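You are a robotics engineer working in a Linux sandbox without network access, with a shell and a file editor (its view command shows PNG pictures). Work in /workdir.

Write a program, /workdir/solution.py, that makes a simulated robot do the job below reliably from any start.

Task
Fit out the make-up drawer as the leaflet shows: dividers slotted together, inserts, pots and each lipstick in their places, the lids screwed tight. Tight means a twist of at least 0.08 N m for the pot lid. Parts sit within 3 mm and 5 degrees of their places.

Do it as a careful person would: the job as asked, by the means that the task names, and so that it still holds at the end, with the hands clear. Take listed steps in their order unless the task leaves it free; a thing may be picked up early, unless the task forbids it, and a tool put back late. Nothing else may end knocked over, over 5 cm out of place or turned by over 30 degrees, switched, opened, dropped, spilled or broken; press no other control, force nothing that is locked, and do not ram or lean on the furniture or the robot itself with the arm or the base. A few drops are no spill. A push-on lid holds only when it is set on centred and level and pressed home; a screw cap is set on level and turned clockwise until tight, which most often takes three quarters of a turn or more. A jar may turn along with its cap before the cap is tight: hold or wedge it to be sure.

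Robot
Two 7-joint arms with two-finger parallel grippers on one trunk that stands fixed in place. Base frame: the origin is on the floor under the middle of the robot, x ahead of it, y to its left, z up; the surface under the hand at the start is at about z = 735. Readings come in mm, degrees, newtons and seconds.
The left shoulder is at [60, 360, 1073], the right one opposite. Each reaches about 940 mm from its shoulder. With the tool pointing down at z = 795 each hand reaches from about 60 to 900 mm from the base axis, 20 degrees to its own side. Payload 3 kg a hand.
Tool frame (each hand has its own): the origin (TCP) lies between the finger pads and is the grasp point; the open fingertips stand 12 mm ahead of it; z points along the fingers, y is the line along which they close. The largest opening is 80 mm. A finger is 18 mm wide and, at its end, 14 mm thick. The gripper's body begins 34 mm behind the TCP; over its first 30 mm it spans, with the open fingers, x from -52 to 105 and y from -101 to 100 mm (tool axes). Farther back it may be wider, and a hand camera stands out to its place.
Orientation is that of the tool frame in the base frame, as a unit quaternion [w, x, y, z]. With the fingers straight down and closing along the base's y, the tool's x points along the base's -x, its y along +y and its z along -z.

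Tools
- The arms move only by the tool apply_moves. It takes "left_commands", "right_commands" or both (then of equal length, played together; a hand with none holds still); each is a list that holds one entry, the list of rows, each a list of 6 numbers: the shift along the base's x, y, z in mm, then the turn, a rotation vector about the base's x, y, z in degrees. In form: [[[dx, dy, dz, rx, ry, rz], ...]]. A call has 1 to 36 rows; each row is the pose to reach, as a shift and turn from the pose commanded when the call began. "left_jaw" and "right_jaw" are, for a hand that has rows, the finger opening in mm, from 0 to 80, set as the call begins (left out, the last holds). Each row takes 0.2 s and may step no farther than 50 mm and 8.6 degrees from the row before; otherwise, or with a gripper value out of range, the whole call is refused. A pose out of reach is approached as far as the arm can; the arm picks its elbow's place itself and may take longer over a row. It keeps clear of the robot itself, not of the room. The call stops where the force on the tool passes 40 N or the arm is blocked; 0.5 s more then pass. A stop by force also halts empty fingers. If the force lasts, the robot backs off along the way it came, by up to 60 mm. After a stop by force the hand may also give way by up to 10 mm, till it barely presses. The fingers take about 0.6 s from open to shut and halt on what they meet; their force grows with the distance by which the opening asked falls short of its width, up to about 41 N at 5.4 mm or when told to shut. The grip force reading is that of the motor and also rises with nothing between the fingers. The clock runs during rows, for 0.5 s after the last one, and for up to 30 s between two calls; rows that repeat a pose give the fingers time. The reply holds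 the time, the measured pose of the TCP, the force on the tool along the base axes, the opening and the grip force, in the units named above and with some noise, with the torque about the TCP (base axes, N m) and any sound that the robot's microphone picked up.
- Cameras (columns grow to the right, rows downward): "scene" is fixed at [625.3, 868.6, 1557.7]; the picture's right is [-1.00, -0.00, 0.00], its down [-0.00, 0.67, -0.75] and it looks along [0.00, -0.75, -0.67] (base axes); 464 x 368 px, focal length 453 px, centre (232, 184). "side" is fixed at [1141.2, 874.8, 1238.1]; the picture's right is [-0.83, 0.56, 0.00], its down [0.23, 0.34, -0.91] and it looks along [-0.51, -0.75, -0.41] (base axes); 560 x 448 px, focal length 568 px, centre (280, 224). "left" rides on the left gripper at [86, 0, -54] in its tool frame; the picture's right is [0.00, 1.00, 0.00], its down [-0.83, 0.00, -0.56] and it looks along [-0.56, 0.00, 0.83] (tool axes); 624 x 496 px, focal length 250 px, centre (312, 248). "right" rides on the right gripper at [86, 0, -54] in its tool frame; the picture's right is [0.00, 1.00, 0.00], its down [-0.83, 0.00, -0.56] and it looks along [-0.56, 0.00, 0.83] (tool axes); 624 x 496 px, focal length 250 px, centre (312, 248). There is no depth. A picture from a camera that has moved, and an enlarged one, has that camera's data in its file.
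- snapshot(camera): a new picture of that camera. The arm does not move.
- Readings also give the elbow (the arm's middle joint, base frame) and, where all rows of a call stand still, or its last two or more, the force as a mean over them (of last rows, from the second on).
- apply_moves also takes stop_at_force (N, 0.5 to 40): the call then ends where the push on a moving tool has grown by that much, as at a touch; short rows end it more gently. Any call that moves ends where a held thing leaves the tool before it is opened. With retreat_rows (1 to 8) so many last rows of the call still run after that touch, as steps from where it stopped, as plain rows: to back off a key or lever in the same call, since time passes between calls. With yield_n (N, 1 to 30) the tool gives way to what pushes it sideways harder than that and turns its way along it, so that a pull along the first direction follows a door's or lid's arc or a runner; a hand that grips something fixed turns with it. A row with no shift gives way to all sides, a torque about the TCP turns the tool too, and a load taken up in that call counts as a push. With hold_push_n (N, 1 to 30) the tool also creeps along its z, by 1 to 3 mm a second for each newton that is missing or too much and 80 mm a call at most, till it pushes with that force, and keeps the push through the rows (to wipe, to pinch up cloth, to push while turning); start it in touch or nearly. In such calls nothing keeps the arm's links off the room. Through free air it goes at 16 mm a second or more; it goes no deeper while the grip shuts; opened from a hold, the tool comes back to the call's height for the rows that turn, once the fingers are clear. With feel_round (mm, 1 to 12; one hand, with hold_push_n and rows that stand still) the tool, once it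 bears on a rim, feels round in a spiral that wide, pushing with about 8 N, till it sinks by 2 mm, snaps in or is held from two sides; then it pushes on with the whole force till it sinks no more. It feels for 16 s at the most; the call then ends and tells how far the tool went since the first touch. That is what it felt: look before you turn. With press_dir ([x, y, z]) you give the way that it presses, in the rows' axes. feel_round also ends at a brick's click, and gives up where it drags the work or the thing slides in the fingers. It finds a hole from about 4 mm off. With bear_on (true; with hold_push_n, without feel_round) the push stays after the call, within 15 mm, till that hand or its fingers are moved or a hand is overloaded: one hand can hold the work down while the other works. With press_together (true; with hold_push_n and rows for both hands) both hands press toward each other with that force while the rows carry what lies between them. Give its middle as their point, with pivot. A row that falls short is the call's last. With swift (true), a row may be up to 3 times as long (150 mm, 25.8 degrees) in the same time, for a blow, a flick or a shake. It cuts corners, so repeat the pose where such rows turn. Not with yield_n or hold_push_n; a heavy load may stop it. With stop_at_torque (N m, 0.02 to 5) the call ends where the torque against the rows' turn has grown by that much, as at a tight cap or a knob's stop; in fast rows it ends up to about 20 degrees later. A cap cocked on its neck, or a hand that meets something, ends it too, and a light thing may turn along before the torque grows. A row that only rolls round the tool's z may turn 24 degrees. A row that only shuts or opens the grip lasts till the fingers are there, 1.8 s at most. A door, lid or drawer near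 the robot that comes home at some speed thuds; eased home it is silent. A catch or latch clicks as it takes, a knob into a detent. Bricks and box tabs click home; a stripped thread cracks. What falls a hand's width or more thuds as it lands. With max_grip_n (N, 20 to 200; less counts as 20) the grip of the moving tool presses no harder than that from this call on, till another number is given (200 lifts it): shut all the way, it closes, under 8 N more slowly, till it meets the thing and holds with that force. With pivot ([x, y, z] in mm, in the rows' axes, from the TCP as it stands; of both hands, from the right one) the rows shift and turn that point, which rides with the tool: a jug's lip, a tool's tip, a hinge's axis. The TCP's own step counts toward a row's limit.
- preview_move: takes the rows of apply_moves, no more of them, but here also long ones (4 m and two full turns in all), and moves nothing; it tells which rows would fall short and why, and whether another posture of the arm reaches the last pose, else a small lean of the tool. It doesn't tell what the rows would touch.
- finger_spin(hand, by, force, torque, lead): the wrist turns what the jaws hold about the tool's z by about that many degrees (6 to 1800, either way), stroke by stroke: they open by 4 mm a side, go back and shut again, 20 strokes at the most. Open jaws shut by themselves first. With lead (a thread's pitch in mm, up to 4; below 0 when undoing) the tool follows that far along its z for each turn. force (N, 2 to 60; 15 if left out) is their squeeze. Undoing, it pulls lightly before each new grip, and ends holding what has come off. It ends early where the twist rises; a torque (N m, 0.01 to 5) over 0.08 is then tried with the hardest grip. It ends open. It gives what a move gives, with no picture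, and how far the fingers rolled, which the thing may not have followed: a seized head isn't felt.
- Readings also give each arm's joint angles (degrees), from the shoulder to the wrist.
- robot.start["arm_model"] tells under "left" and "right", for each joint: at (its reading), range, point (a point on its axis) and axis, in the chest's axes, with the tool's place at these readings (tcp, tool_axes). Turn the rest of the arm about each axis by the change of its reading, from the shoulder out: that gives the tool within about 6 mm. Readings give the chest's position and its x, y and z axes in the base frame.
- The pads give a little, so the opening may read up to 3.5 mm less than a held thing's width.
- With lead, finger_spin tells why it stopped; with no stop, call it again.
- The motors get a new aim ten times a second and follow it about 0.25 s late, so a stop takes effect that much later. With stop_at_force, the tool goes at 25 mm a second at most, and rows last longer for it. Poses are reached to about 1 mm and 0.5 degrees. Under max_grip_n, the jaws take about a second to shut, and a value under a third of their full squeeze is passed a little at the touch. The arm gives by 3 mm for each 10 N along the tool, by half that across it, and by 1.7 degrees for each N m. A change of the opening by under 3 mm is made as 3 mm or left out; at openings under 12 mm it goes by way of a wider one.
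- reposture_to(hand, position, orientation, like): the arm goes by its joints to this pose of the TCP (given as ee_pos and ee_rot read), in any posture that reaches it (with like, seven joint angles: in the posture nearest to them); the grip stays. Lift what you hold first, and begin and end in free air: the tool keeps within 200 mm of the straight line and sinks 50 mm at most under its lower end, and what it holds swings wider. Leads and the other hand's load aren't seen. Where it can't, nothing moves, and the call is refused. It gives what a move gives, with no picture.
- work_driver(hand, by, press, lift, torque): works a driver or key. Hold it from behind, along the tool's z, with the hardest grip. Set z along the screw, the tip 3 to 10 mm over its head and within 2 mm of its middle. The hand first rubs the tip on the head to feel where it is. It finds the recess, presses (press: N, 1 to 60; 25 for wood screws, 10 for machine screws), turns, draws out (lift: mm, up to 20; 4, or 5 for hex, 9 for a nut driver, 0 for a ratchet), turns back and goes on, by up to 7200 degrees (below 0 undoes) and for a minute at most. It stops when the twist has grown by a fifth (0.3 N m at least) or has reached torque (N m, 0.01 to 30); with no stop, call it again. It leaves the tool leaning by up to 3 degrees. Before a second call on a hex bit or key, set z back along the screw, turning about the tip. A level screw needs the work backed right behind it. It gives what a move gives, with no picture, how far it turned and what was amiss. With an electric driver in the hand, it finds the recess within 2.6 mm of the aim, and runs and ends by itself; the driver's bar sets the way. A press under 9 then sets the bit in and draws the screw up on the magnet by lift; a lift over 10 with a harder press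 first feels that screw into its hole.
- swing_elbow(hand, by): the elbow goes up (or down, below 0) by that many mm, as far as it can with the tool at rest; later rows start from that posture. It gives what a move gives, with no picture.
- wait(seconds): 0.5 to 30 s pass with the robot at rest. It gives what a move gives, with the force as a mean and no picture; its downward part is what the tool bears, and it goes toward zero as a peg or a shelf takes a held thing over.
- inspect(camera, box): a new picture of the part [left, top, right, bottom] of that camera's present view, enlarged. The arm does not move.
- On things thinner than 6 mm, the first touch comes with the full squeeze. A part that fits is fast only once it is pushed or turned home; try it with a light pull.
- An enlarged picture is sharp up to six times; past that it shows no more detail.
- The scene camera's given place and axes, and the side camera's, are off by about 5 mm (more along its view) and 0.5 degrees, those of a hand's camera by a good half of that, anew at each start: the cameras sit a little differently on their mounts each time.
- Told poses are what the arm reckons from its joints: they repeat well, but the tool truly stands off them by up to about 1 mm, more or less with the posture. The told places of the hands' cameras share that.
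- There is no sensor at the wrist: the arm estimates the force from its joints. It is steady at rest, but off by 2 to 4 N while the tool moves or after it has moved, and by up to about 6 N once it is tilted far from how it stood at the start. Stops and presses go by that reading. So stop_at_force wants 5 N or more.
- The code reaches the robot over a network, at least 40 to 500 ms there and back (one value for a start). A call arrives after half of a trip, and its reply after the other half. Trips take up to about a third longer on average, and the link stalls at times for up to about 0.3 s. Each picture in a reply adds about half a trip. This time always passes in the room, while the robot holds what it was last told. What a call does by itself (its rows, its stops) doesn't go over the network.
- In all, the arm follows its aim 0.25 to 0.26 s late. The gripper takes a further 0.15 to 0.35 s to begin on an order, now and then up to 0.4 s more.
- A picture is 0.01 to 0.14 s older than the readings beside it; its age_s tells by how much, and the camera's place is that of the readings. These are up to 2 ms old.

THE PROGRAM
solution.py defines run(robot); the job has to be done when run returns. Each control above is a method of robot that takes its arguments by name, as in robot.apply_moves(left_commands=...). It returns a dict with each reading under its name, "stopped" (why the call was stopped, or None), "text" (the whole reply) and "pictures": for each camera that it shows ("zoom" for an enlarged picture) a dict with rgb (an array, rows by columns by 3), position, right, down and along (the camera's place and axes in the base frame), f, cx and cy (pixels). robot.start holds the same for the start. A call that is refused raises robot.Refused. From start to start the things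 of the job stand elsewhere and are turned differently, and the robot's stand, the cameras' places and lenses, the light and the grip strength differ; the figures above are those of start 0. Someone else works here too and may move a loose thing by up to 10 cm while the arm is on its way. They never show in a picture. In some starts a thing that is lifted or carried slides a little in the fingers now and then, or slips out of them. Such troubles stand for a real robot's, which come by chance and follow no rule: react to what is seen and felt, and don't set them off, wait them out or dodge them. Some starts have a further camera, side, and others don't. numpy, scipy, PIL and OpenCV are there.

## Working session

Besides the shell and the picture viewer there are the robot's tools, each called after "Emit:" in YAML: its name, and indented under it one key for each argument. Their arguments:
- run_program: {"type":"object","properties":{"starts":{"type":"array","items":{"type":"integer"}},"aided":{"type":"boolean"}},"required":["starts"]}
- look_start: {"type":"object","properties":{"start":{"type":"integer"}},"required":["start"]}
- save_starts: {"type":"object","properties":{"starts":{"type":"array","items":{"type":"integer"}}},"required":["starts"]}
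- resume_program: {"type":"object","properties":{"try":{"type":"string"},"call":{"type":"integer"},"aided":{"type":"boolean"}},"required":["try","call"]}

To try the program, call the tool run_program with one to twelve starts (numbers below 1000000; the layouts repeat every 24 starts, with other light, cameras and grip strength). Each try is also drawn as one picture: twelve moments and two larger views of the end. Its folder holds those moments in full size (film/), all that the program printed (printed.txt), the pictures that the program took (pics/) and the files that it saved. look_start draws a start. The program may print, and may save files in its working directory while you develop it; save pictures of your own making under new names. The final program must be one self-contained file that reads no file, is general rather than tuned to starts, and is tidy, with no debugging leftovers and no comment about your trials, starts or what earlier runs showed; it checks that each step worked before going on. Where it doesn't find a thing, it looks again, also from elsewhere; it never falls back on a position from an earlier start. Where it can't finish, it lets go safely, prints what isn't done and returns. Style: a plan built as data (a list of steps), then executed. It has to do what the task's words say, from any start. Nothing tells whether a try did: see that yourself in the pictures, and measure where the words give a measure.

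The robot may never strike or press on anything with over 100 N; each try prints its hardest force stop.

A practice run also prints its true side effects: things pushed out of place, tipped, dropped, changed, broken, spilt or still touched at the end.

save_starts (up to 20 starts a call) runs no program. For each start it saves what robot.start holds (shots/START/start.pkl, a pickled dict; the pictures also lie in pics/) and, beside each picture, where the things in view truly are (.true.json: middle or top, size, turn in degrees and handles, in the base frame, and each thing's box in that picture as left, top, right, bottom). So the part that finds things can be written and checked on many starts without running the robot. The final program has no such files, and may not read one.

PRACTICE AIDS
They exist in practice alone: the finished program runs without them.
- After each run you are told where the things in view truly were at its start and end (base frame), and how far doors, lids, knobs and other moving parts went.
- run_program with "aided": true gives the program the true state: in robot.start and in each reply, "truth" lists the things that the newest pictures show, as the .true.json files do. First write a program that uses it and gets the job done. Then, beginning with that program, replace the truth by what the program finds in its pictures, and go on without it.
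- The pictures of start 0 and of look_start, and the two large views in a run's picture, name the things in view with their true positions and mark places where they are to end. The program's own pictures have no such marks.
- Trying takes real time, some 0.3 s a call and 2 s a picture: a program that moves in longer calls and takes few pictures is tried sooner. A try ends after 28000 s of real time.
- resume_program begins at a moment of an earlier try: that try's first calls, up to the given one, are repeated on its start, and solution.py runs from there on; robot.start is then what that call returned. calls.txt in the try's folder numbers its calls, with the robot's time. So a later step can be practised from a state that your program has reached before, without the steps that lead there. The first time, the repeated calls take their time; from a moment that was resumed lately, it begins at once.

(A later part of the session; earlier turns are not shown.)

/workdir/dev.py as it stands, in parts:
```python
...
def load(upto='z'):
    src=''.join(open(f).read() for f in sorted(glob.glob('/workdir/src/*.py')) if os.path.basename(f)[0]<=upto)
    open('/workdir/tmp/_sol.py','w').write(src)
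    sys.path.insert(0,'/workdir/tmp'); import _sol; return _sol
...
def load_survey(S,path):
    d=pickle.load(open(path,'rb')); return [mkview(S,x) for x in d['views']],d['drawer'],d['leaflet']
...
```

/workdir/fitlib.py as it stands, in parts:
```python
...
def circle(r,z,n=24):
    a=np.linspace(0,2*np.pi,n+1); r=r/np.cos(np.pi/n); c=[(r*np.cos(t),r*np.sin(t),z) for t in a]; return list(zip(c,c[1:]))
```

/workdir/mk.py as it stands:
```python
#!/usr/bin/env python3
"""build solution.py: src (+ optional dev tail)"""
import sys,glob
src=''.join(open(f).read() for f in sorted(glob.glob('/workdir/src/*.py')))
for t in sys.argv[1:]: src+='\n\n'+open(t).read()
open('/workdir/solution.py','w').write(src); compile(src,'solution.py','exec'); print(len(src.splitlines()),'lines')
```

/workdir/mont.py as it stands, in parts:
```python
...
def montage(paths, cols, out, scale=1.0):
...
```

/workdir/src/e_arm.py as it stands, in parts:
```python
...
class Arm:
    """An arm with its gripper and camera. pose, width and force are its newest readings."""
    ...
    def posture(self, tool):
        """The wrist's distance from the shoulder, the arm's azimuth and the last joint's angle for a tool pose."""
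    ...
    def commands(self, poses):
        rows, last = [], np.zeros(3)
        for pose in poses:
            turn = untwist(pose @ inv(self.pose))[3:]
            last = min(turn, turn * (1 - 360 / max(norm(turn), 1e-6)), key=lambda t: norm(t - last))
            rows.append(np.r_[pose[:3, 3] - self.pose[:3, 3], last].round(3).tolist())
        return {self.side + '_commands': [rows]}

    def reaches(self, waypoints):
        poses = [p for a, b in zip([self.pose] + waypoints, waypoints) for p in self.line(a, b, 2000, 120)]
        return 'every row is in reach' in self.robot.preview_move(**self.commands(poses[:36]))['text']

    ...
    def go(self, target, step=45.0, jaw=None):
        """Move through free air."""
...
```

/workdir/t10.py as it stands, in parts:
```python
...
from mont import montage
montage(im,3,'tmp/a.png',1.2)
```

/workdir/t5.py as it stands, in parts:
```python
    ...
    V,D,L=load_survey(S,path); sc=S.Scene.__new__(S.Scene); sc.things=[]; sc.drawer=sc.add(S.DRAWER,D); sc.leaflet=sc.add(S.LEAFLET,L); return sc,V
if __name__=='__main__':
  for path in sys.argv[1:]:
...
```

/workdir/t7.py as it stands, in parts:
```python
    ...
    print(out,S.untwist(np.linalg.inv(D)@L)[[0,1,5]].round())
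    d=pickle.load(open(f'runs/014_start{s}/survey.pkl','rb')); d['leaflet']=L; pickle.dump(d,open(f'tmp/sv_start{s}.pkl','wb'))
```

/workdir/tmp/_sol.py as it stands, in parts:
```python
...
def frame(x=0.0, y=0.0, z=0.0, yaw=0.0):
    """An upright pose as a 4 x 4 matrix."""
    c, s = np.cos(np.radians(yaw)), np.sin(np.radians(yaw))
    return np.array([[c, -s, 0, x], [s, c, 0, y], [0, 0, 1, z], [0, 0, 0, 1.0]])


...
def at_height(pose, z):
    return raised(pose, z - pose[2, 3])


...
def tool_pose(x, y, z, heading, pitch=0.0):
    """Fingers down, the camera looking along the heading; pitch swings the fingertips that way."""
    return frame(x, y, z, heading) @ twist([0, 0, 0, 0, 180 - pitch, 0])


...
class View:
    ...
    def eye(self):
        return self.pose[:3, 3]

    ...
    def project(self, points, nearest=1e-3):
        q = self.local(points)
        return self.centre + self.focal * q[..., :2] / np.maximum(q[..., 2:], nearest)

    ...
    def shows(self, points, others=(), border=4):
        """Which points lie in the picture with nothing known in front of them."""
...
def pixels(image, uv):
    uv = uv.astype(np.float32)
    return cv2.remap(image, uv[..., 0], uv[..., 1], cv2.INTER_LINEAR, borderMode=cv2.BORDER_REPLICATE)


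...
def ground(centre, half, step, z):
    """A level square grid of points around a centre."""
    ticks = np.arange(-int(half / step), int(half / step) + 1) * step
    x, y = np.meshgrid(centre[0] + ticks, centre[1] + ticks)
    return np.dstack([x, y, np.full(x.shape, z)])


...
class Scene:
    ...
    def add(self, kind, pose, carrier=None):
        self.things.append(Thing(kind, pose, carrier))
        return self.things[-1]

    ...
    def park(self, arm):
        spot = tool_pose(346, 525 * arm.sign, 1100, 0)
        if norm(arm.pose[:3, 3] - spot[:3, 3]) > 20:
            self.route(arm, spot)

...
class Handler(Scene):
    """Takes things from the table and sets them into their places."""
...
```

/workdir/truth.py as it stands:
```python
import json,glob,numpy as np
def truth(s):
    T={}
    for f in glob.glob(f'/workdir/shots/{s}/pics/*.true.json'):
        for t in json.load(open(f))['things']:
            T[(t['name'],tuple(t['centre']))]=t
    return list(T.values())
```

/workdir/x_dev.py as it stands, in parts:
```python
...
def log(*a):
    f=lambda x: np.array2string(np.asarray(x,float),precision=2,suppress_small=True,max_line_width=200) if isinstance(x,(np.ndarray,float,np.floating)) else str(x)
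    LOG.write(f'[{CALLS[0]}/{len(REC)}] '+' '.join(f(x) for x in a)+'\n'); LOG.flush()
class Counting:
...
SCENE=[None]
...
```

```bash
cd /workdir
cat > t12.py <<'E'
from dev import *; S=load(); from truth import truth
import itertools
def mk(side,st):
    a=S.Arm.__new__(S.Arm); a.side=side; a.sign=1 if side=='left' else -1; m=st['arm_model'][side]; a.shoulder=np.add(st['chest position'],m['point'][1]); a.roll_range=m['range'][6]; return a
for s in range(24):
    st=pickle.load(open(f'shots/{s}/start.pkl','rb')); A=[mk(x,st) for x in ('left','right')]; T=truth(s)
    D=[t for t in T if 'drawer' in t['name']][0]; out=[]
    for t in sorted([t for t in T if 'divider' in t['name']],key=lambda t:t['name']):
        P=S.frame(*t['centre'][:2],745,t['yaw']); r=[]
        for offs in ((0,),(0,-40,40)):
            r.append(min((a.posture(P@S.frame(0,0,28-4.5,h)@S.tool_pose(-o,0,0,0,p)@S.frame(z=4.5-12.3))[0],a.side[0]) for a in A for h in (0,180) for o in offs for p in (0,14,-14)))
        out.append('%s%d/%d'%(r[0][1],r[0][0],r[1][0]))
    near=[(t['name'][:6],int(min(np.linalg.norm(np.array(t['centre'][:2])-a.shoulder[:2]) for a in A))) for t in T]
    print(s,D['centre'][:2],D['yaw'],out,[n for n in near if n[1]<300])
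E
python3 t12.py
```

```text
0 [658.0, 58.0] -132.0 ['l772/745', 'l749/721', 'l724/696', 'l701/671', 'l679/648'] []
1 [691.0, 53.0] -134.0 ['l725/702', 'l698/674', 'l671/646', 'l644/619', 'l619/592'] []
2 [559.0, -492.0] -176.0 ['r780/779', 'r745/745', 'r710/709', 'r676/675', 'r641/640'] [('pin ca', 285), ('blue l', 178), ('square', 199), ('square', 210), ('square', 216)]
3 [671.0, 132.0] -135.0 ['l676/644', 'l657/624', 'l639/605', 'l622/588', 'l607/572'] []
4 [668.0, 105.0] -139.0 ['l760/737', 'l733/709', 'l705/681', 'l679/653', 'l652/626'] []
5 [671.0, -9.0] -135.0 ['l746/722', 'l720/695', 'l694/668', 'l670/642', 'l646/618'] []
6 [622.0, 460.0] -84.0 ['l595/569', 'l570/543', 'l545/517', 'l522/493', 'l500/470'] []
7 [692.0, 17.0] -134.0 ['l677/643', 'l660/626', 'l644/609', 'l629/594', 'l616/579'] []
8 [671.0, 62.0] -135.0 ['l778/755', 'l750/726', 'l724/699', 'l697/671', 'l672/645'] []
9 [657.0, 39.0] -135.0 ['l729/694', 'l714/678', 'l700/664', 'l686/650', 'l675/638'] []
10 [687.0, 43.0] -139.0 ['l693/671', 'l666/642', 'l639/614', 'l612/587', 'l586/560'] []
11 [687.0, 112.0] -141.0 ['l731/700', 'l711/679', 'l692/659', 'l673/639', 'l656/622'] []
12 [543.0, 454.0] 80.0 ['l576/544', 'l558/525', 'l540/506', 'l525/490', 'l511/475'] [('red li', 286), ('blue l', 250)]
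13 [713.0, 164.0] -135.0 ['l752/726', 'l727/700', 'l703/675', 'l681/652', 'l658/628'] []
14 [564.0, 485.0] -90.0 ['l551/525', 'l526/499', 'l501/474', 'l478/449', 'l456/426'] []
15 [689.0, 32.0] -128.0 ['l731/706', 'l704/679', 'l677/651', 'l653/626', 'l628/600'] []
16 [704.0, 47.0] -133.0 ['l715/685', 'l694/663', 'l673/641', 'l653/621', 'l635/601'] []
17 [670.0, 76.0] -134.0 ['l718/683', 'l701/666', 'l687/651', 'l673/637', 'l662/625'] []
18 [535.0, 414.0] -95.0 ['l516/491', 'l490/464', 'l466/439', 'l442/414', 'l420/391'] []
19 [526.0, 443.0] -90.0 ['l622/601', 'l594/571', 'l566/542', 'l540/515', 'l513/488'] [('red li', 261)]
20 [688.0, 121.0] -137.0 ['l748/721', 'l723/695', 'l698/670', 'l675/646', 'l653/623'] []
21 [670.0, 59.0] -135.0 ['l763/736', 'l738/711', 'l714/685', 'l690/661', 'l668/638'] []
22 [671.0, 132.0] -135.0 ['l770/747', 'l742/718', 'l716/691', 'l689/664', 'l664/637'] []
23 [674.0, 134.0] -132.0 ['l704/682', 'l676/653', 'l649/625', 'l622/598', 'l596/570'] []
```

```bash
cd /workdir && cat t5.py | head -30; cat > ortho.py <<'E'
from dev import *; S=load(); from mont import montage
def ortho(V,c,half=520,step=2.0):
    g=S.ground(c,half,step,735.); tot=np.zeros(g.shape,np.float32); W=np.zeros(g.shape[:2],np.float32)+1e-9
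    for v in V:
        seen=v.shows(g.reshape(-1,3)).reshape(g.shape[:2]); d=g-v.eye; w=seen*(abs(d[...,2])/np.linalg.norm(d,axis=2))**30
        tot+=w[...,None]*S.pixels(v.rgb,v.project(g)); W+=w
    im=(tot/W[...,None]).clip(0,255).astype(np.uint8)[...,::-1]
    return np.ascontiguousarray(im.transpose(1,0,2)[::-1,::-1]),(lambda p: tuple(np.rint([(c[1]+half-p[1])/step,(c[0]+half-p[0])/step]).astype(int)))
if __name__=='__main__':
    ims=[]
    for s in sys.argv[1:]:
        V,D,L=load_survey(S,f'tmp/sv_start{s}.pkl'); im,P=ortho([v for v in V if v.eye[2]>1000],D[:2,3])
        for y in (360,-360): cv2.circle(im,P((60,y)),int(790/2),(0,0,255),1); cv2.circle(im,P((60,y)),5,(0,0,255),-1)
        cv2.putText(im,s,(5,20),0,.7,(0,255,255),2); ims.append(im)
    montage(ims,3,'tmp/a.png',0.9)
E
python3 ortho.py 0 1 2 10 13 7
```

```text
from dev import *; S=load()
from truth import truth
import time,glob
def scene_of(path):
    V,D,L=load_survey(S,path); sc=S.Scene.__new__(S.Scene); sc.things=[]; sc.drawer=sc.add(S.DRAWER,D); sc.leaflet=sc.add(S.LEAFLET,L); return sc,V
if __name__=='__main__':
  for path in sys.argv[1:]:
    s=int(path.split('start')[-1].split('/')[0].split('.')[0]); T=truth(s%24); t0=time.time()
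    sc,V=scene_of(path); D=sc.drawer.pose; c=D[:3,3]
    sc.find_rack(V); R=sc.rack.pose
    t=[t for t in T if 'divider' in t['name']]; m=np.mean([x['centre'][:2] for x in t],0)
    out=f'{s}: leaflet {S.untwist(np.linalg.inv(D)@sc.leaflet.pose)[[0,1,5]].round()} rack {(R[:2,3]-m).round(1)} {S.wrap(S.yaw_of(R)-t[0]["yaw"]):.1f}'
    for k in [S.POT,S.CADDY,S.PAD,S.STAND,S.RED,S.ORANGE,S.BLUE,S.BLACK,S.LID]:
        n=4 if k in(S.POT,S.LID) else 1; rated=[]
        for pose,match in sc.candidates(k,V,c,540,n+2):
            f=S.settle(k,pose,V,sc.bodies()) if match>.25 else S.Fit(pose,0,0); rated.append((match*f.score,match,f))
        rated.sort(key=lambda r:-r[0]); out+='\n   '*(k in(S.POT,S.RED))+f'| {k.name[:6]} '
        for r,match,f in rated[:n]:
            sc.add(k,f.pose); tt=[t for t in T if t['name'].endswith(k.name) and np.linalg.norm(t['centre'][:2]-f.pose[:2,3])<20]
            out+=f'{r:.2f}'+(f"(e{np.linalg.norm(tt[0]['centre'][:2]-f.pose[:2,3]):.0f},{S.wrap(S.yaw_of(f.pose)-tt[0]['yaw'],k.period):.0f}) " if tt else '? ')
        out+=f'>{rated[n][0]:.2f} '
    print(out,'%.0fs'%(time.time()-t0),flush=True)
```

View /workdir/tmp/a.png

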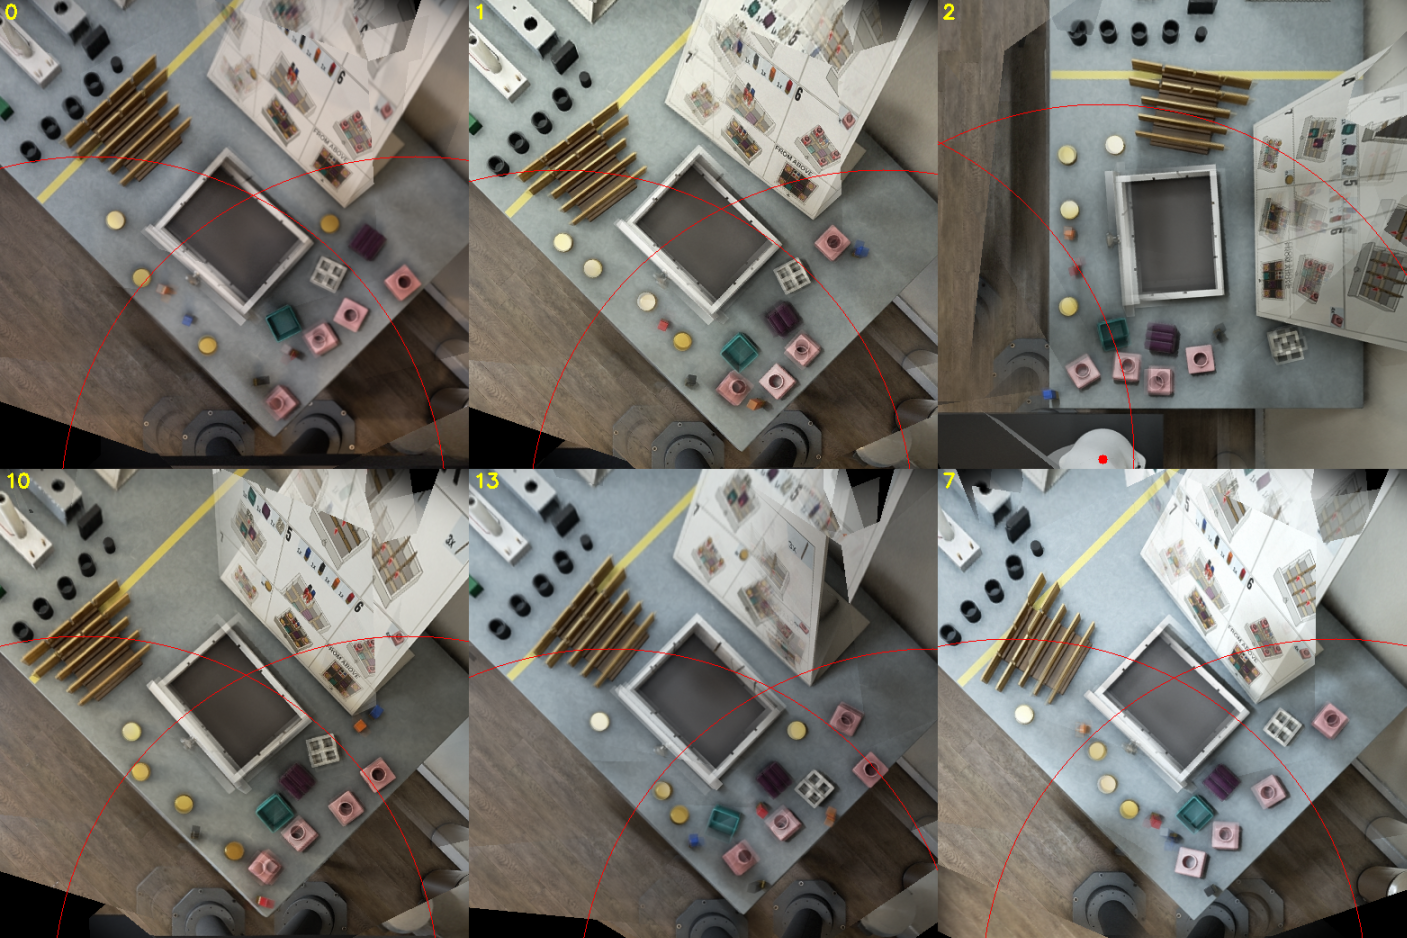

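```bash
cd /workdir && cat > x_h.py <<'E'
def run(robot):
    try:
        sc=Handler(Counting(robot)); SCENE[0]=sc; arm=sc.arms[1]
        sc.park(sc.arms[0]); arm.go(tool_pose(450,-400,1000,0)); 
        for az in (30,0,-30):
          for r in (175,200,230,260,300):
            for p in (0,-14):
                out=''
                for h in range(-150,181,30):
                    x,y=arm.shoulder[:2]+r*np.array([np.cos(np.radians(az)),np.sin(np.radians(az))])
                    tool=tool_pose(x,y,785,az+h,p if abs(h)<=90 else -p); s,_,roll=arm.posture(tool)
                    ok=arm.reaches([at_height(tool,900),tool]); out+=' %s%3d/%4d'%('+' if ok else ' ',s,roll)
                log(az,r,p,out)
        log(robot.preview_move(**arm.commands([tool_pose(230,-330,900,0),tool_pose(230,-330,785,0)]))['text'])
    except Exception: log(traceback.format_exc())
E
python3 mk.py x_dev.py x_h.py
```

```text
1278 lines
```

Emit:
run_program:
  starts: [2]

```text
start 2: the program ran to its end; ended at 63 s after 365 calls; force stops 0; side effects: none; picture: runs/027_start2/film.png
truly, at the start (base frame, mm): make-up drawer middle [559.0, -492.0, 769.0], turned -176.0 degrees; long divider middle [901.0, -555.0, 759.0], turned -100.0 degrees; long divider middle [867.0, -549.0, 759.0], turned -100.0 degrees; short divider middle [832.0, -543.0, 759.0], turned -100.0 degrees; short divider middle [798.0, -536.0, 759.0], turned -100.0 degrees; short divider middle [763.0, -530.0, 759.0], turned -100.0 degrees; lipstick stand middle [324.0, -757.0, 755.0], turned 103.0 degrees; ring pad middle [329.0, -494.0, 755.0], turned 82.0 degrees; pin caddy middle [345.0, -379.0, 754.0], turned -167.0 degrees; red lipstick middle [486.0, -302.0, 760.0], turned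 -73.0 degrees; orange lipstick middle [564.0, -292.0, 760.0], turned 84.0 degrees; black lipstick middle [344.0, -616.0, 760.0], turned 115.0 degrees; blue lipstick middle [204.0, -254.0, 760.0], turned -83.0 degrees; square pot middle [255.0, -318.0, 753.0], turned 122.0 degrees; square pot middle [264.0, -411.0, 753.0], turned 174.0 degrees; square pot middle [236.0, -486.0, 753.0], turned 179.0 degrees
truly, at the end (base frame, mm): make-up drawer middle [559.0, -492.0, 769.0], turned -176.0 degrees; long divider middle [901.0, -555.0, 759.0], turned -100.0 degrees; long divider middle [867.0, -549.0, 759.0], turned -100.0 degrees; short divider middle [832.0, -543.0, 759.0], turned -100.0 degrees; short divider middle [798.0, -536.0, 759.0], turned -100.0 degrees; short divider middle [763.0, -530.0, 759.0], turned -100.0 degrees; lipstick stand middle [324.0, -757.0, 755.0], turned 103.0 degrees; ring pad middle [329.0, -494.0, 755.0], turned 82.0 degrees; pin caddy middle [345.0, -379.0, 754.0], turned -167.0 degrees; red lipstick middle [486.0, -302.0, 760.0], turned -73.0 degrees; orange lipstick middle [564.0, -292.0, 760.0], turned 84.0 degrees; black lipstick middle [344.0, -616.0, 760.0], turned 115.0 degrees; blue lipstick middle [204.0, -254.0, 760.0], turned -83.0 degrees; square pot middle [255.0, -318.0, 753.0], turned 122.0 degrees; square pot middle [264.0, -411.0, 753.0], turned 174.0 degrees; square pot middle [236.0, -486.0, 753.0], turned 179.0 degrees
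```

```bash
cd /workdir && cut -d' ' -f2- runs/027_start2/log.txt | cut -c1-400
```

```text
30 175 0   118/-210  118/ 120  118/  90  118/  60  118/  30  118/   0  118/ -29  118/ -60  118/ -90  118/-120  118/-150  118/-180
30 175 -14   150/-203  138/ 132  123/  74  138/  47  150/  23  154/   0  150/ -23  138/ -47  123/ -74  138/-132  150/-156  154/-180
30 200 0   138/-210  138/ 120  138/  90  138/  60  138/  30  138/   0  138/ -29  138/ -60  138/ -90  138/-120  138/-150  138/-180
30 200 -14   172/-204  159/ 130  143/  75  159/  49  172/  24  177/   0  172/ -24  159/ -49  143/ -75  159/-130  172/-155  177/-180
30 230 0   163/-210  163/ 120  163/  90  163/  60  163/  30  163/   0  163/ -29  163/ -60  163/ -90  163/-120  163/-150  163/-180
30 230 -14   200/-204 +186/ 129  168/  77 +186/  50 +200/  24 +205/   0 +200/ -24 +186/ -50  168/ -77 +186/-129 +200/-155  205/-180
30 260 0   190/-210 +190/ 120 +190/  90 +190/  60 +190/  30 +190/   0 +190/ -29 +190/ -60 +190/ -90 +190/-120 +190/-150  190/-180
30 260 -14  +228/-205 +214/ 128 +195/  79 +214/  51 +228/  25 +234/   0 +228/ -25 +214/ -51 +195/ -79 +214/-128 +228/-154 +234/-180
30 300 0  +226/-210 +226/ 120 +226/  90 +226/  60 +226/  30 +226/   0 +226/ -29 +226/ -60 +226/ -90 +226/-120 +226/-150 +226/-180
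30 300 -14  +267/-205 +251/ 127 +231/  80 +251/  52 +267/  25 +272/   0 +267/ -25 +251/ -52 +231/ -80 +251/-127 +267/-154 +272/-180
0 175 0   118/-210  118/ 120  118/  90  118/  60  118/  30  118/   0  118/ -30  118/ -59  118/ -90  118/-120  118/-150  118/-180
0 175 -14   150/-203  138/ 132  123/  74  138/  47  150/  23  154/   0  150/ -23  138/ -47  123/ -74  138/-132  150/-156  154/-180
0 200 0   138/-210  138/ 120  138/  90  138/  60  138/  30  138/   0  138/ -30  138/ -59  138/ -90  138/-120  138/-150  138/-180
0 200 -14   172/-204  159/ 130  143/  75  159/  49  172/  24  177/   0  172/ -24  159/ -49  143/ -75  159/-130  172/-155  177/-180
0 230 0   163/-210  163/ 120  163/  90  163/  60  163/  30  163/   0  163/ -30  163/ -59  163/ -90  163/-120  163/-150  163/-180
0 230 -14   200/-204 +186/ 129  168/  77 +186/  50 +200/  24 +205/   0 +200/ -24 +186/ -50  168/ -77 +186/-129 +200/-155  205/-180
0 260 0   190/-210 +190/ 120 +190/  90 +190/  60 +190/  30 +190/   0 +190/ -30 +190/ -59 +190/ -90 +190/-120 +190/-150  190/-180
0 260 -14  +228/-205 +214/ 128 +195/  79 +214/  51 +228/  25 +234/   0 +228/ -25 +214/ -51 +195/ -79 +214/-128 +228/-154 +234/-180
0 300 0  +226/-210 +226/ 120 +226/  90 +226/  60 +226/  30 +226/   0 +226/ -30 +226/ -59 +226/ -90 +226/-120 +226/-150 +226/-180
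0 300 -14  +267/-205 +251/ 127 +231/  80 +251/  52 +267/  25 +272/   0 +267/ -25 +251/ -52 +231/ -80 +251/-127 +267/-154 +272/-180
-30 175 0   118/-210  118/ 120  118/  90  118/  60  118/  30  118/   0  118/ -30  118/ -60  118/ -89  118/-120  118/-150  118/-180
-30 175 -14   150/-203  138/ 132  123/  74  138/  47  150/  23  154/   0  150/ -23  138/ -47  123/ -74  138/-132  150/-156  154/-180
-30 200 0   138/-210  138/ 120  138/  90  138/  60  138/  30  138/   0  138/ -30  138/ -60  138/ -89  138/-120  138/-150  138/-180
-30 200 -14   172/-204  159/ 130  143/  75  159/  49  172/  24  177/   0  172/ -24  159/ -49  143/ -75  159/-130  172/-155  177/-180
-30 230 0   163/-210  163/ 120  163/  90  163/  60  163/  30  163/   0  163/ -30  163/ -60  163/ -89  163/-120  163/-150  163/-180
-30 230 -14   200/-204 +186/ 129  168/  77 +186/  50 +200/  24 +205/   0 +200/ -24 +186/ -50  168/ -77 +186/-129 +200/-155  205/-180
-30 260 0   190/-210 +190/ 120 +190/  90 +190/  60 +190/  30 +190/   0 +190/ -30 +190/ -60 +190/ -89 +190/-120 +190/-150  190/-180
-30 260 -14  +228/-205 +214/ 128 +195/  79 +214/  51 +228/  25 +234/   0 +228/ -25 +214/ -51 +195/ -79 +214/-128 +228/-154 +234/-180
-30 300 0  +226/-210 +226/ 120 +226/  90 +226/  60 +226/  30 +226/   0 +226/ -30 +226/ -60 +226/ -89 +226/-120 +226/-150 +226/-180
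-30 300 -14  +267/-205 +251/ 127 +231/  80 +251/  52 +267/  25 +272/   0 +267/ -25 +251/ -52 +231/ -80 +251/-127 +267/-154 +272/-180
right hand would fall short: row 1, 2 (row 1: joint 2, 4 at its end (1 is at the shoulder); short by 86.0 mm and 0.0 degrees; no clear posture reaches the last pose from here; it does with the tool turned by [0.0, 15.0, 0.0] degrees about the base axes)
```

```bash
cd /workdir && ls && wc -l src/* && cat src/0_head.py src/a_geom.py src/b_shapes.py
```

```text
dev.py
dims.py
exp.py
explib.py
fitlib.py
m1.py
m2.py
mk.py
mkres.py
mont.py
ortho.py
pics
runs
shots
show.py
solution.py
src
start0
sub.py
t1.py
t10.py
t11.py
t12.py
t2.py
t3.py
t4.py
t5.py
t6.py
t7.py
t8.py
t9.py
tmp
truth.py
x_a.py
x_b.py
x_c.py
x_d.py
x_dev.py
x_e.py
x_f.py
x_g.py
x_h.py
x_survey.py
   37 src/0_head.py
  198 src/a_geom.py
  156 src/b_shapes.py
  201 src/c_vision.py
  102 src/d_detect.py
  125 src/e_arm.py
  216 src/f_scene.py
  178 src/g_handle.py
 1213 total
"""Fit out the make-up drawer: dividers, inserts, lipsticks, pots and lids, in the leaflet's order.

Lengths are in mm, angles in degrees, forces in newtons. Poses are 4 x 4 matrices in the base frame.
The drawer's frame lies under the middle of its floor, x to the right and y to the back as seen from the knob.
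"""
import copy
import heapq
import itertools
from collections import namedtuple
from functools import cached_property, lru_cache

import cv2
import numpy as np
from numpy.linalg import inv, norm
from scipy import ndimage
from scipy.optimize import least_squares
from scipy.spatial.transform import Rotation

TABLE = 735.0
HIGH = TABLE + 315
FLOOR, RIM, PANEL = 6.0, 52.3, 68.5
DIVIDER_HEIGHT, POT_HEIGHT = 28.0, 36.0
GRID = FLOOR + DIVIDER_HEIGHT
RACK_FLOOR, RACK_RIBS, RACK_SLOTS = 10.0, 18.5, (-70, -35, 0, 35, 70)


FINGERTIP = 12.3
MOUNT_SIGMA = np.array([3, 3, 6, 0.35, 0.35, 0.35])

# Hue with its leeway, then the ranges of saturation and value, all after white balance.
COLOURS = {
    'pink': ((353, 24), (0.12, 0.6), (0.3, 2)), 'teal': ((183, 16), (0.25, 2), (0.05, 2)),
    'purple': ((305, 30), (0.22, 2), (0, 0.55)), 'pale': ((50, 90), (-1, 0.18), (0.68, 2)),
    'red': ((356, 10), (0.55, 2), (0.15, 2)), 'orange': ((20, 9), (0.55, 2), (0.3, 2)),
    'blue': ((223, 14), (0.45, 2), (0.1, 2)), 'black': ((0, 400), (-1, 0.55), (-1, 0.24)),
    'gold': ((45, 13), (0.33, 2), (0.2, 2)), 'wood': ((32, 14), (0.4, 2), (0.05, 2)),
}
# ---------------------------------------------------------------- geometry

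def frame(x=0.0, y=0.0, z=0.0, yaw=0.0):
    """An upright pose as a 4 x 4 matrix."""
    c, s = np.cos(np.radians(yaw)), np.sin(np.radians(yaw))
    return np.array([[c, -s, 0, x], [s, c, 0, y], [0, 0, 1, z], [0, 0, 0, 1.0]])


def twist(v):
    """The pose for a shift v[:3] and a rotation vector v[3:]."""
    pose = np.eye(4)
    pose[:3, :3] = Rotation.from_rotvec(v[3:], degrees=True).as_matrix()
    pose[:3, 3] = v[:3]
    return pose


def untwist(pose):
    return np.r_[pose[:3, 3], Rotation.from_matrix(pose[:3, :3]).as_rotvec(degrees=True)]


def apply(pose, points):
    return np.asarray(points, float) @ pose[:3, :3].T + pose[:3, 3]


def raised(pose, dz):
    return frame(z=dz) @ pose


def at_height(pose, z):
    return raised(pose, z - pose[2, 3])


def wrap(angle, period=360.0):
    return (angle + period / 2) % period - period / 2


def bearing(v):
    return np.degrees(np.arctan2(v[1], v[0]))


def yaw_of(pose):
    return bearing(pose[:, 0])


def tilt_of(pose):
    return np.degrees(np.arccos(np.clip(pose[2, 2], -1, 1)))


def levelled(pose, z):
    return frame(pose[0, 3], pose[1, 3], z, yaw_of(pose))


def apart(a, b):
    """Distance over the ground between two poses."""
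    return norm(a[:2, 3] - b[:2, 3])


def nearest_twin(pose, like, period):
    """Of the turns of a pose that look alike, the one nearest to another pose."""
    turn = yaw_of(inv(pose) @ like)
    return pose @ frame(yaw=turn - wrap(turn, period) if period else turn)


def tool_pose(x, y, z, heading, pitch=0.0):
    """Fingers down, the camera looking along the heading; pitch swings the fingertips that way."""
    return frame(x, y, z, heading) @ twist([0, 0, 0, 0, 180 - pitch, 0])


def heading_of(tool):
    return bearing(tool[:, 1]) - 90


def pitch_of(tool):
    return np.degrees(np.arctan2(-tool[2, 0], -tool[2, 2]))


def rectangle(x0, x1, y0, y1):
    return np.array([[x0, y0], [x1, y0], [x1, y1], [x0, y1]], float)


def square(half, x=0.0, y=0.0):
    return rectangle(x - half, x + half, y - half, y + half)


def disc(radius, sides=16):
    a = np.arange(sides) * 2 * np.pi / sides
    return radius * np.c_[np.cos(a), np.sin(a)]


def outline_normals(polygon):
    d = np.roll(polygon, -1, 0) - polygon
    return np.c_[d[:, 1], -d[:, 0]] / (norm(d, axis=1, keepdims=True) + 1e-9)


def gap(a, b):
    """Clearance between two convex polygons, below zero where they overlap."""
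    axes = np.vstack([outline_normals(a), outline_normals(b)])
    pa, pb = a @ axes.T, b @ axes.T
    return np.maximum(pa.min(0) - pb.max(0), pb.min(0) - pa.max(0)).max()


def hull(points):
    return cv2.convexHull(np.asarray(points, np.float32)[:, :2].copy())[:, 0].astype(float)


class Solid:
    """A convex prism: a counter-clockwise outline between two heights."""

    def __init__(self, outline, z0, z1):
        n = outline_normals(outline)
        self.planes = np.vstack([np.c_[n, np.zeros(len(n)), (n * outline).sum(1)], [0, 0, 1, z1], [0, 0, -1, -z0]])
        self.corners = np.vstack([np.c_[outline, np.full(len(outline), z)] for z in (z0, z1)])

    def moved(self, pose):
        other = copy.copy(self)
        normals = self.planes[:, :3] @ pose[:3, :3].T
        other.planes, other.corners = np.c_[normals, self.planes[:, 3] + normals @ pose[:3, 3]], apply(pose, self.corners)
        return other

    def depth(self, points):
        """How far inside each point lies, below zero outside."""
        return (self.planes[:, 3] - points @ self.planes[:, :3].T).min(-1)

    def hides(self, points, eye, grow):
        room = self.planes[:, 3] + grow - points @ self.planes[:, :3].T
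        rate = (eye - points) @ self.planes[:, :3].T
        t = room / np.where(abs(rate) < 1e-9, 1e-9, rate)
        enter = np.where(rate <= -1e-9, t, 0).max(1)
        leave = np.where(rate > -1e-9, t, 1).min(1)
        return enter < leave


def ring(outline, z):
    corners = np.c_[outline, np.full(len(outline), z)]
    return list(zip(corners, np.roll(corners, -1, 0)))


def posts(outline, z0, z1):
    return [((x, y, z0), (x, y, z1)) for x, y in outline]


def rounded(outline, z0, z1, radius):
    """The solid and the edges of a prism whose edges are rounded off. Each edge comes with its bulge."""
    normals = np.c_[outline_normals(outline), np.zeros(len(outline))]
    mitres = (normals + np.roll(normals, 1, 0)) / (1 + (normals * np.roll(normals, 1, 0)).sum(1, keepdims=True))
    core, edges = outline - radius * mitres[:, :2], []
    for z, up in ((z0 + radius, -1), (z1 - radius, 1)):
        for (a, b), bulge in zip(ring(core, z), (normals + [0, 0, up]) * radius * 0.707):
            edges.append((a + bulge, b + bulge, bulge))
    if len(outline) == 4:
        edges += [(a + bulge, b + bulge, bulge)
                  for (a, b), bulge in zip(posts(core, z0 + radius, z1 - radius), mitres * radius * 0.707)]
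    return Solid(outline - 0.3 * radius * mitres[:, :2], z0, z1 - 0.3 * radius), edges


class Shape:
    """A body: its solids, and points along the edges that a camera can see on it."""

    def __init__(self, solids, edges=(), step=2.0):
        self.solids = solids
        self.corners = np.vstack([s.corners for s in solids])
        samples = []
        for edge in edges:
            a, b, bulge = np.array((*edge, (0, 0, 0))[:3], float)
            length = norm(b - a)
            count, trim = max(1, int(length / step)), min(1.0 / length, 0.2)
            shares = trim + (1 - 2 * trim) * (np.arange(count) + 0.5) / count
            samples += [(a + share * (b - a), (b - a) / length, bulge) for share in shares]
        self.points, self.tangents, self.bulges = np.reshape(samples, (-1, 3, 3)).transpose(1, 0, 2)

    def plus(self, other, pose):
        """This shape with another one set into it."""
        both = Shape(self.solids + [s.moved(pose) for s in other.solids])
        both.points = np.vstack([self.points, apply(pose, other.points)])
        both.tangents = np.vstack([self.tangents, other.tangents @ pose[:3, :3].T])
        both.bulges = np.vstack([self.bulges, other.bulges @ pose[:3, :3].T])
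        return both

    def seen_from(self, pose, eye):
        """Where the edge points appear: a rounded edge that forms the outline is seen where the view grazes it."""
        side = np.cross(self.tangents, self.points - apply(inv(pose), eye))
        side /= norm(side, axis=1, keepdims=True)
        lean, radius = (side * self.bulges).sum(1, keepdims=True), norm(self.bulges, axis=1, keepdims=True)
        return apply(pose, self.points + (abs(lean) > 0.707 * radius) * (np.sign(lean) * radius * side - self.bulges))

    def hides(self, pose, points, eye, grow):
        back = inv(pose)
        points, eye = apply(back, points), apply(back, eye)
        return np.any([s.hides(points, eye, grow) for s in self.solids], axis=0)

    def depth(self, pose, points):
        points = apply(inv(pose), points)
        return np.max([s.depth(points) for s in self.solids], axis=0)

    def footprint(self, pose):
        return hull(apply(pose, self.corners))


# ---------------------------------------------------------------- the things (origins under their middles)

def drawer_shape():
    inner, outer, panel = rectangle(-126, 126, -94, 94), rectangle(-138, 138, -106, 106), rectangle(-148, 148, -120, -106)
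    edges = ring(inner, FLOOR) + ring(inner, RIM) + ring(outer, RIM)[1:] + ring(panel, PANEL)
    grooves = [frame(x, 94 * s, 0, 90 * s) for x in (-64, 0, 64) for s in (-1, 1)]
    grooves += [frame(126 * s, y, 0, 90 - 90 * s) for y in (-32, 32) for s in (-1, 1)]
    for groove in grooves:
        sides = posts([(0, -2.35), (0, 2.35)], FLOOR, RIM) + ring(rectangle(0, 4.2, -2.35, 2.35), RIM)[:3]
        edges += [apply(groove, side) for side in sides]
    walls = [rectangle(-138, -126, -106, 106), rectangle(126, 138, -106, 106),
             rectangle(-126, 126, 94, 106), rectangle(-126, 126, -106, -94)]
    solids = [Solid(w, 0, RIM - 0.01) for w in walls] + [Solid(panel, 0, PANEL), Solid(inner, 0, FLOOR),
                                                         Solid(rectangle(-12, 12, -148, -120), 22, 46)]
    return Shape(solids, edges, 4.0)


def divider_shape(half, notches):
    ends = [-half + 0.3] + [x + s * 3.2 for x in notches for s in (-1, 1)] + [half - 0.3]
    edges = []
    for x0, x1 in zip(ends[::2], ends[1::2]):
        edges += ring(rectangle(x0, x1, -2, 2), DIVIDER_HEIGHT)
        edges += [((x, y, DIVIDER_HEIGHT), (x, y + 0.3, DIVIDER_HEIGHT)) for x in (x0, x1) for y in np.arange(-1.2, 1.1, 0.3)]
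    return Shape([Solid(rectangle(-half, half, -2, 2), 0, DIVIDER_HEIGHT)], edges, 4.0)


def rack_shape():
    base = rectangle(-65, 65, -84.5, 84.5)
    ribs = [rectangle(-65, 65, y - 8.4, y + 8.4) for y in RACK_SLOTS]
    edges = ring(base, 0) + ring(base, RACK_FLOOR) + [e for rib in ribs for e in ring(rib, RACK_RIBS)]
    return Shape([Solid(base, 0, RACK_FLOOR)] + [Solid(rib, 0, RACK_RIBS) for rib in ribs], edges, 4.0)


def stand_shape():
    low, high = rectangle(-28.3, 28.3, -28.3, 0), rectangle(-28.3, 28.3, 0, 28.3)
    edges = ring(square(28.3), 0.3) + ring(high, 39.7) + [e for k, e in enumerate(ring(low, 32.8)) if k != 2]
    edges += posts(low[:2], 0, 33) + posts(high[2:], 0, 40)
    for x, y in itertools.product((-13.5, 13.5), repeat=2):
        edges += ring(square(9.15, x, y), 40 if y > 0 else 33)
    return Shape([Solid(low, 0, 32.8), Solid(high, 0, 39.7)], edges)


def caddy_shape():
    edges = ring(square(28.3), 0.3) + ring(square(28.3), 37.4) + ring(square(25.5), 37.4) + posts(square(27.8), 0, 38)
    return Shape([Solid(square(27.8), 0, 37.4)], edges)


def pad_shape():
    edges = ring(square(28.2), 0.3) + ring(square(28.2), 30) + posts(square(28.1), 0, 30)
    solids = [Solid(square(28.1), 0, 30)]
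    for y in (-18.5, 0, 18.5):
        arc = [(y + 8 * np.cos(a), 31 + 8 * np.sin(a)) for a in np.linspace(0.2, np.pi - 0.2, 7)]
        edges += [((x, *a), (x, *b)) for x in (-27.5, 27.5) for a, b in zip(arc, arc[1:])]
        solids += [Solid(rectangle(-27.4, 27.4, y - 5.5, y + 5.5), 0, 37.5)]
    return Shape(solids, edges)


def pot_shape():
    edges = ring(square(27.1), 0.3) + ring(square(26.9), 25.3) + posts(square(26.9), 0, 25)
    edges += ring(disc(13.4, 36), POT_HEIGHT) + ring(disc(16.1, 36), 26)
    return Shape([Solid(square(26.9), 0, 25.3), Solid(disc(16), 0, POT_HEIGHT)], edges)


def lipstick_shape():
    (base, base_edges), (cap, cap_edges) = rounded(square(8.5), 0, 18, 1.3), rounded(square(8.45), 18, 50, 1.3)
    return Shape([base, cap], base_edges[:4] + base_edges[8:] + cap_edges, 1.5)


def lid_shape():
    edges = ring(disc(19.85, 48), 0.2) + ring(disc(19.1, 48), 14.6)
    return Shape([Solid(disc(19.8), 0, 13.6), Solid(disc(19), 0, 14.6)], edges)


def leaflet_shape():
    """A board that leans back by 30 degrees, its origin under the middle of its lower edge."""
    face = np.array([(-211, 0, 2), (211, 0, 2), (211, 152, 265), (-211, 152, 265)], float)
    board = Solid(rectangle(-211, 211, 0, 155), 0, 265)
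    board.planes = np.vstack([board.planes, [0, -0.866, 0.5, 1]])
    return Shape([board], list(zip(face, np.roll(face, -1, 0))), 8.0)


def hand_shape(opening):
    """The gripper in its tool frame, as it blocks the view."""
    solids = [Solid(rectangle(-22, 22, -101, 101), -110, -34)]
    for s in (-1, 1):
        for y0, y1, z0, z1 in ((0, 14.5, -10, 12), (5, 21, -20, -10), (11, 27, -34, -20)):
            solids.append(Solid(rectangle(-10, 10, *sorted((s * (opening / 2 + y0), s * (opening / 2 + y1)))), z0, z1))
    return Shape(solids)


@lru_cache
def hand_points(opening):
    """Points on the skin of the gripper, its camera and the wrist, in the tool frame."""
    half = opening / 2
    finger = [(x, s * (half + y), z) for s in (-1, 1) for x in (-9, -3, 3, 9)
              for y, z in ((0, 12), (7, 12), (14, 12), (14.5, 4), (14.5, -8), (21, -18), (27, -26))]
    body = itertools.product((-21, -7, 7, 21), np.linspace(-101, 101, 21), (-34, -100))
    camera = [(x, y, z) for y in (-14, 0, 14) for x, z in ((98, -48), (78, -62), (114, -70), (-52, -56))]
    wrist = [(x, y, z) for x, y in disc(85, 12) for z in (-130, -200)]
    return np.array(finger + list(body) + camera + wrist, float)


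def lattice(x, y):
    return np.array(list(itertools.product(x, y)), float)


def blob(colour, inside, outside, heights):
    """Marks of a body that has one colour within a radius and not beyond another."""
    core = np.vstack([disc(inside * k / 3, 4 * k) for k in (1, 2, 3)])
    return [(colour, z, core, 1 / len(heights)) for z in heights] + [(colour, heights[0], disc(outside), -1)]


def leaflet_marks():
    """Pale paper around three rows of three drawings."""
    marks = [('pale', z, lattice(range(-195, 200, 15), [0.577 * z]), 0.25) for z in (12, 86)]
    for z in (47, 123, 199):
        paper, drawings = lattice((-200, -190, -76, -60, 60, 76, 190, 200), [0.577 * z]), lattice((-136, 0, 136), (-8, 8))
        marks += [('pale', z, paper, 0.2), ('pale', z, drawings + [0, 0.577 * z], -0.36)]
    return marks


def rack_marks():
    comb = [(x, y) for y in RACK_SLOTS for x in range(-120, 121, 12) if abs(x) < 90 or y > 0]
    around = [(x, y) for x in (-112, 112) for y in RACK_SLOTS[:3]] + list(lattice(range(-60, 61, 30), (-105, 105)))
    return [('wood', z, np.array(comb, float), 1 / 2) for z in (34, 22)] + [('wood', 34, np.array(around, float), -0.7)]


def stand_marks():
    bars = [(a, b) for a in (-25.5, 0, 25.5) for b in range(-24, 25, 6)]
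    return [('pale', 36, np.array(bars + [(b, a) for a, b in bars]), 1.3), ('pale', 36, square(13.5), -0.4),
            ('pale', 36, disc(46), -1)]


def lipstick_marks(colour):
    return blob(colour, 5, 16, (46, 35, 24)) + [('gold', 6, disc(7, 8), 0.4)]


# period: the turn after which a thing looks the same, 0 if it is round.
# marks: (colour, height, points, weight) that tell it from its surroundings.
# hold: the width and height of the part to grip, how deep to grip it, at which headings, how far off its middle.
Kind = namedtuple('Kind', 'name shape period marks hold', defaults=(None, None))
Hold = namedtuple('Hold', 'width top depth headings offsets', defaults=((0,),))
SQUARE, DIAGONAL, ANY = range(0, 360, 90), range(45, 360, 90), range(0, 360, 15)
DRAWER = Kind('drawer', drawer_shape(), 360)
LEAFLET = Kind('leaflet', leaflet_shape(), 360, leaflet_marks())
RACK = Kind('rack', rack_shape(), 360, rack_marks())
LONG = Kind('long divider', divider_shape(129.5, (-64, 0, 64)), 180, None, Hold(4, 28, 9, (0, 180)))
SHORT = Kind('short divider', divider_shape(97.5, ()), 180, None, Hold(4, 28, 9, (0, 180), (10,)))
CADDY = Kind('pin caddy', caddy_shape(), 90, blob('teal', 26, 44, (36, 22)), Hold(57, 38, 9, SQUARE))
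PAD = Kind('ring pad', pad_shape(), 180, blob('purple', 25, 44, (32, 20)), Hold(57, 36, 11, SQUARE))
STAND = Kind('lipstick stand', stand_shape(), 360, stand_marks(), Hold(57, 36, 9, SQUARE))
POT = Kind('pot', pot_shape(), 90, blob('pink', 24, 43, (25, 14)), Hold(33, 36, 7, DIAGONAL))
LID = Kind('lid', lid_shape(), 0, blob('gold', 17, 27, (14,)), Hold(40, 15, 7, ANY, (5, -5)))
RED, ORANGE, BLACK, BLUE = (Kind(colour + ' lipstick', lipstick_shape(), 90, lipstick_marks(colour), Hold(16, 50, 10, SQUARE))
                            for colour in ('red', 'orange', 'black', 'blue'))
STOCK = ((POT, 4), (CADDY, 1), (PAD, 1), (STAND, 1), (RED, 1), (ORANGE, 1), (BLUE, 1), (BLACK, 1), (LID, 4))
```

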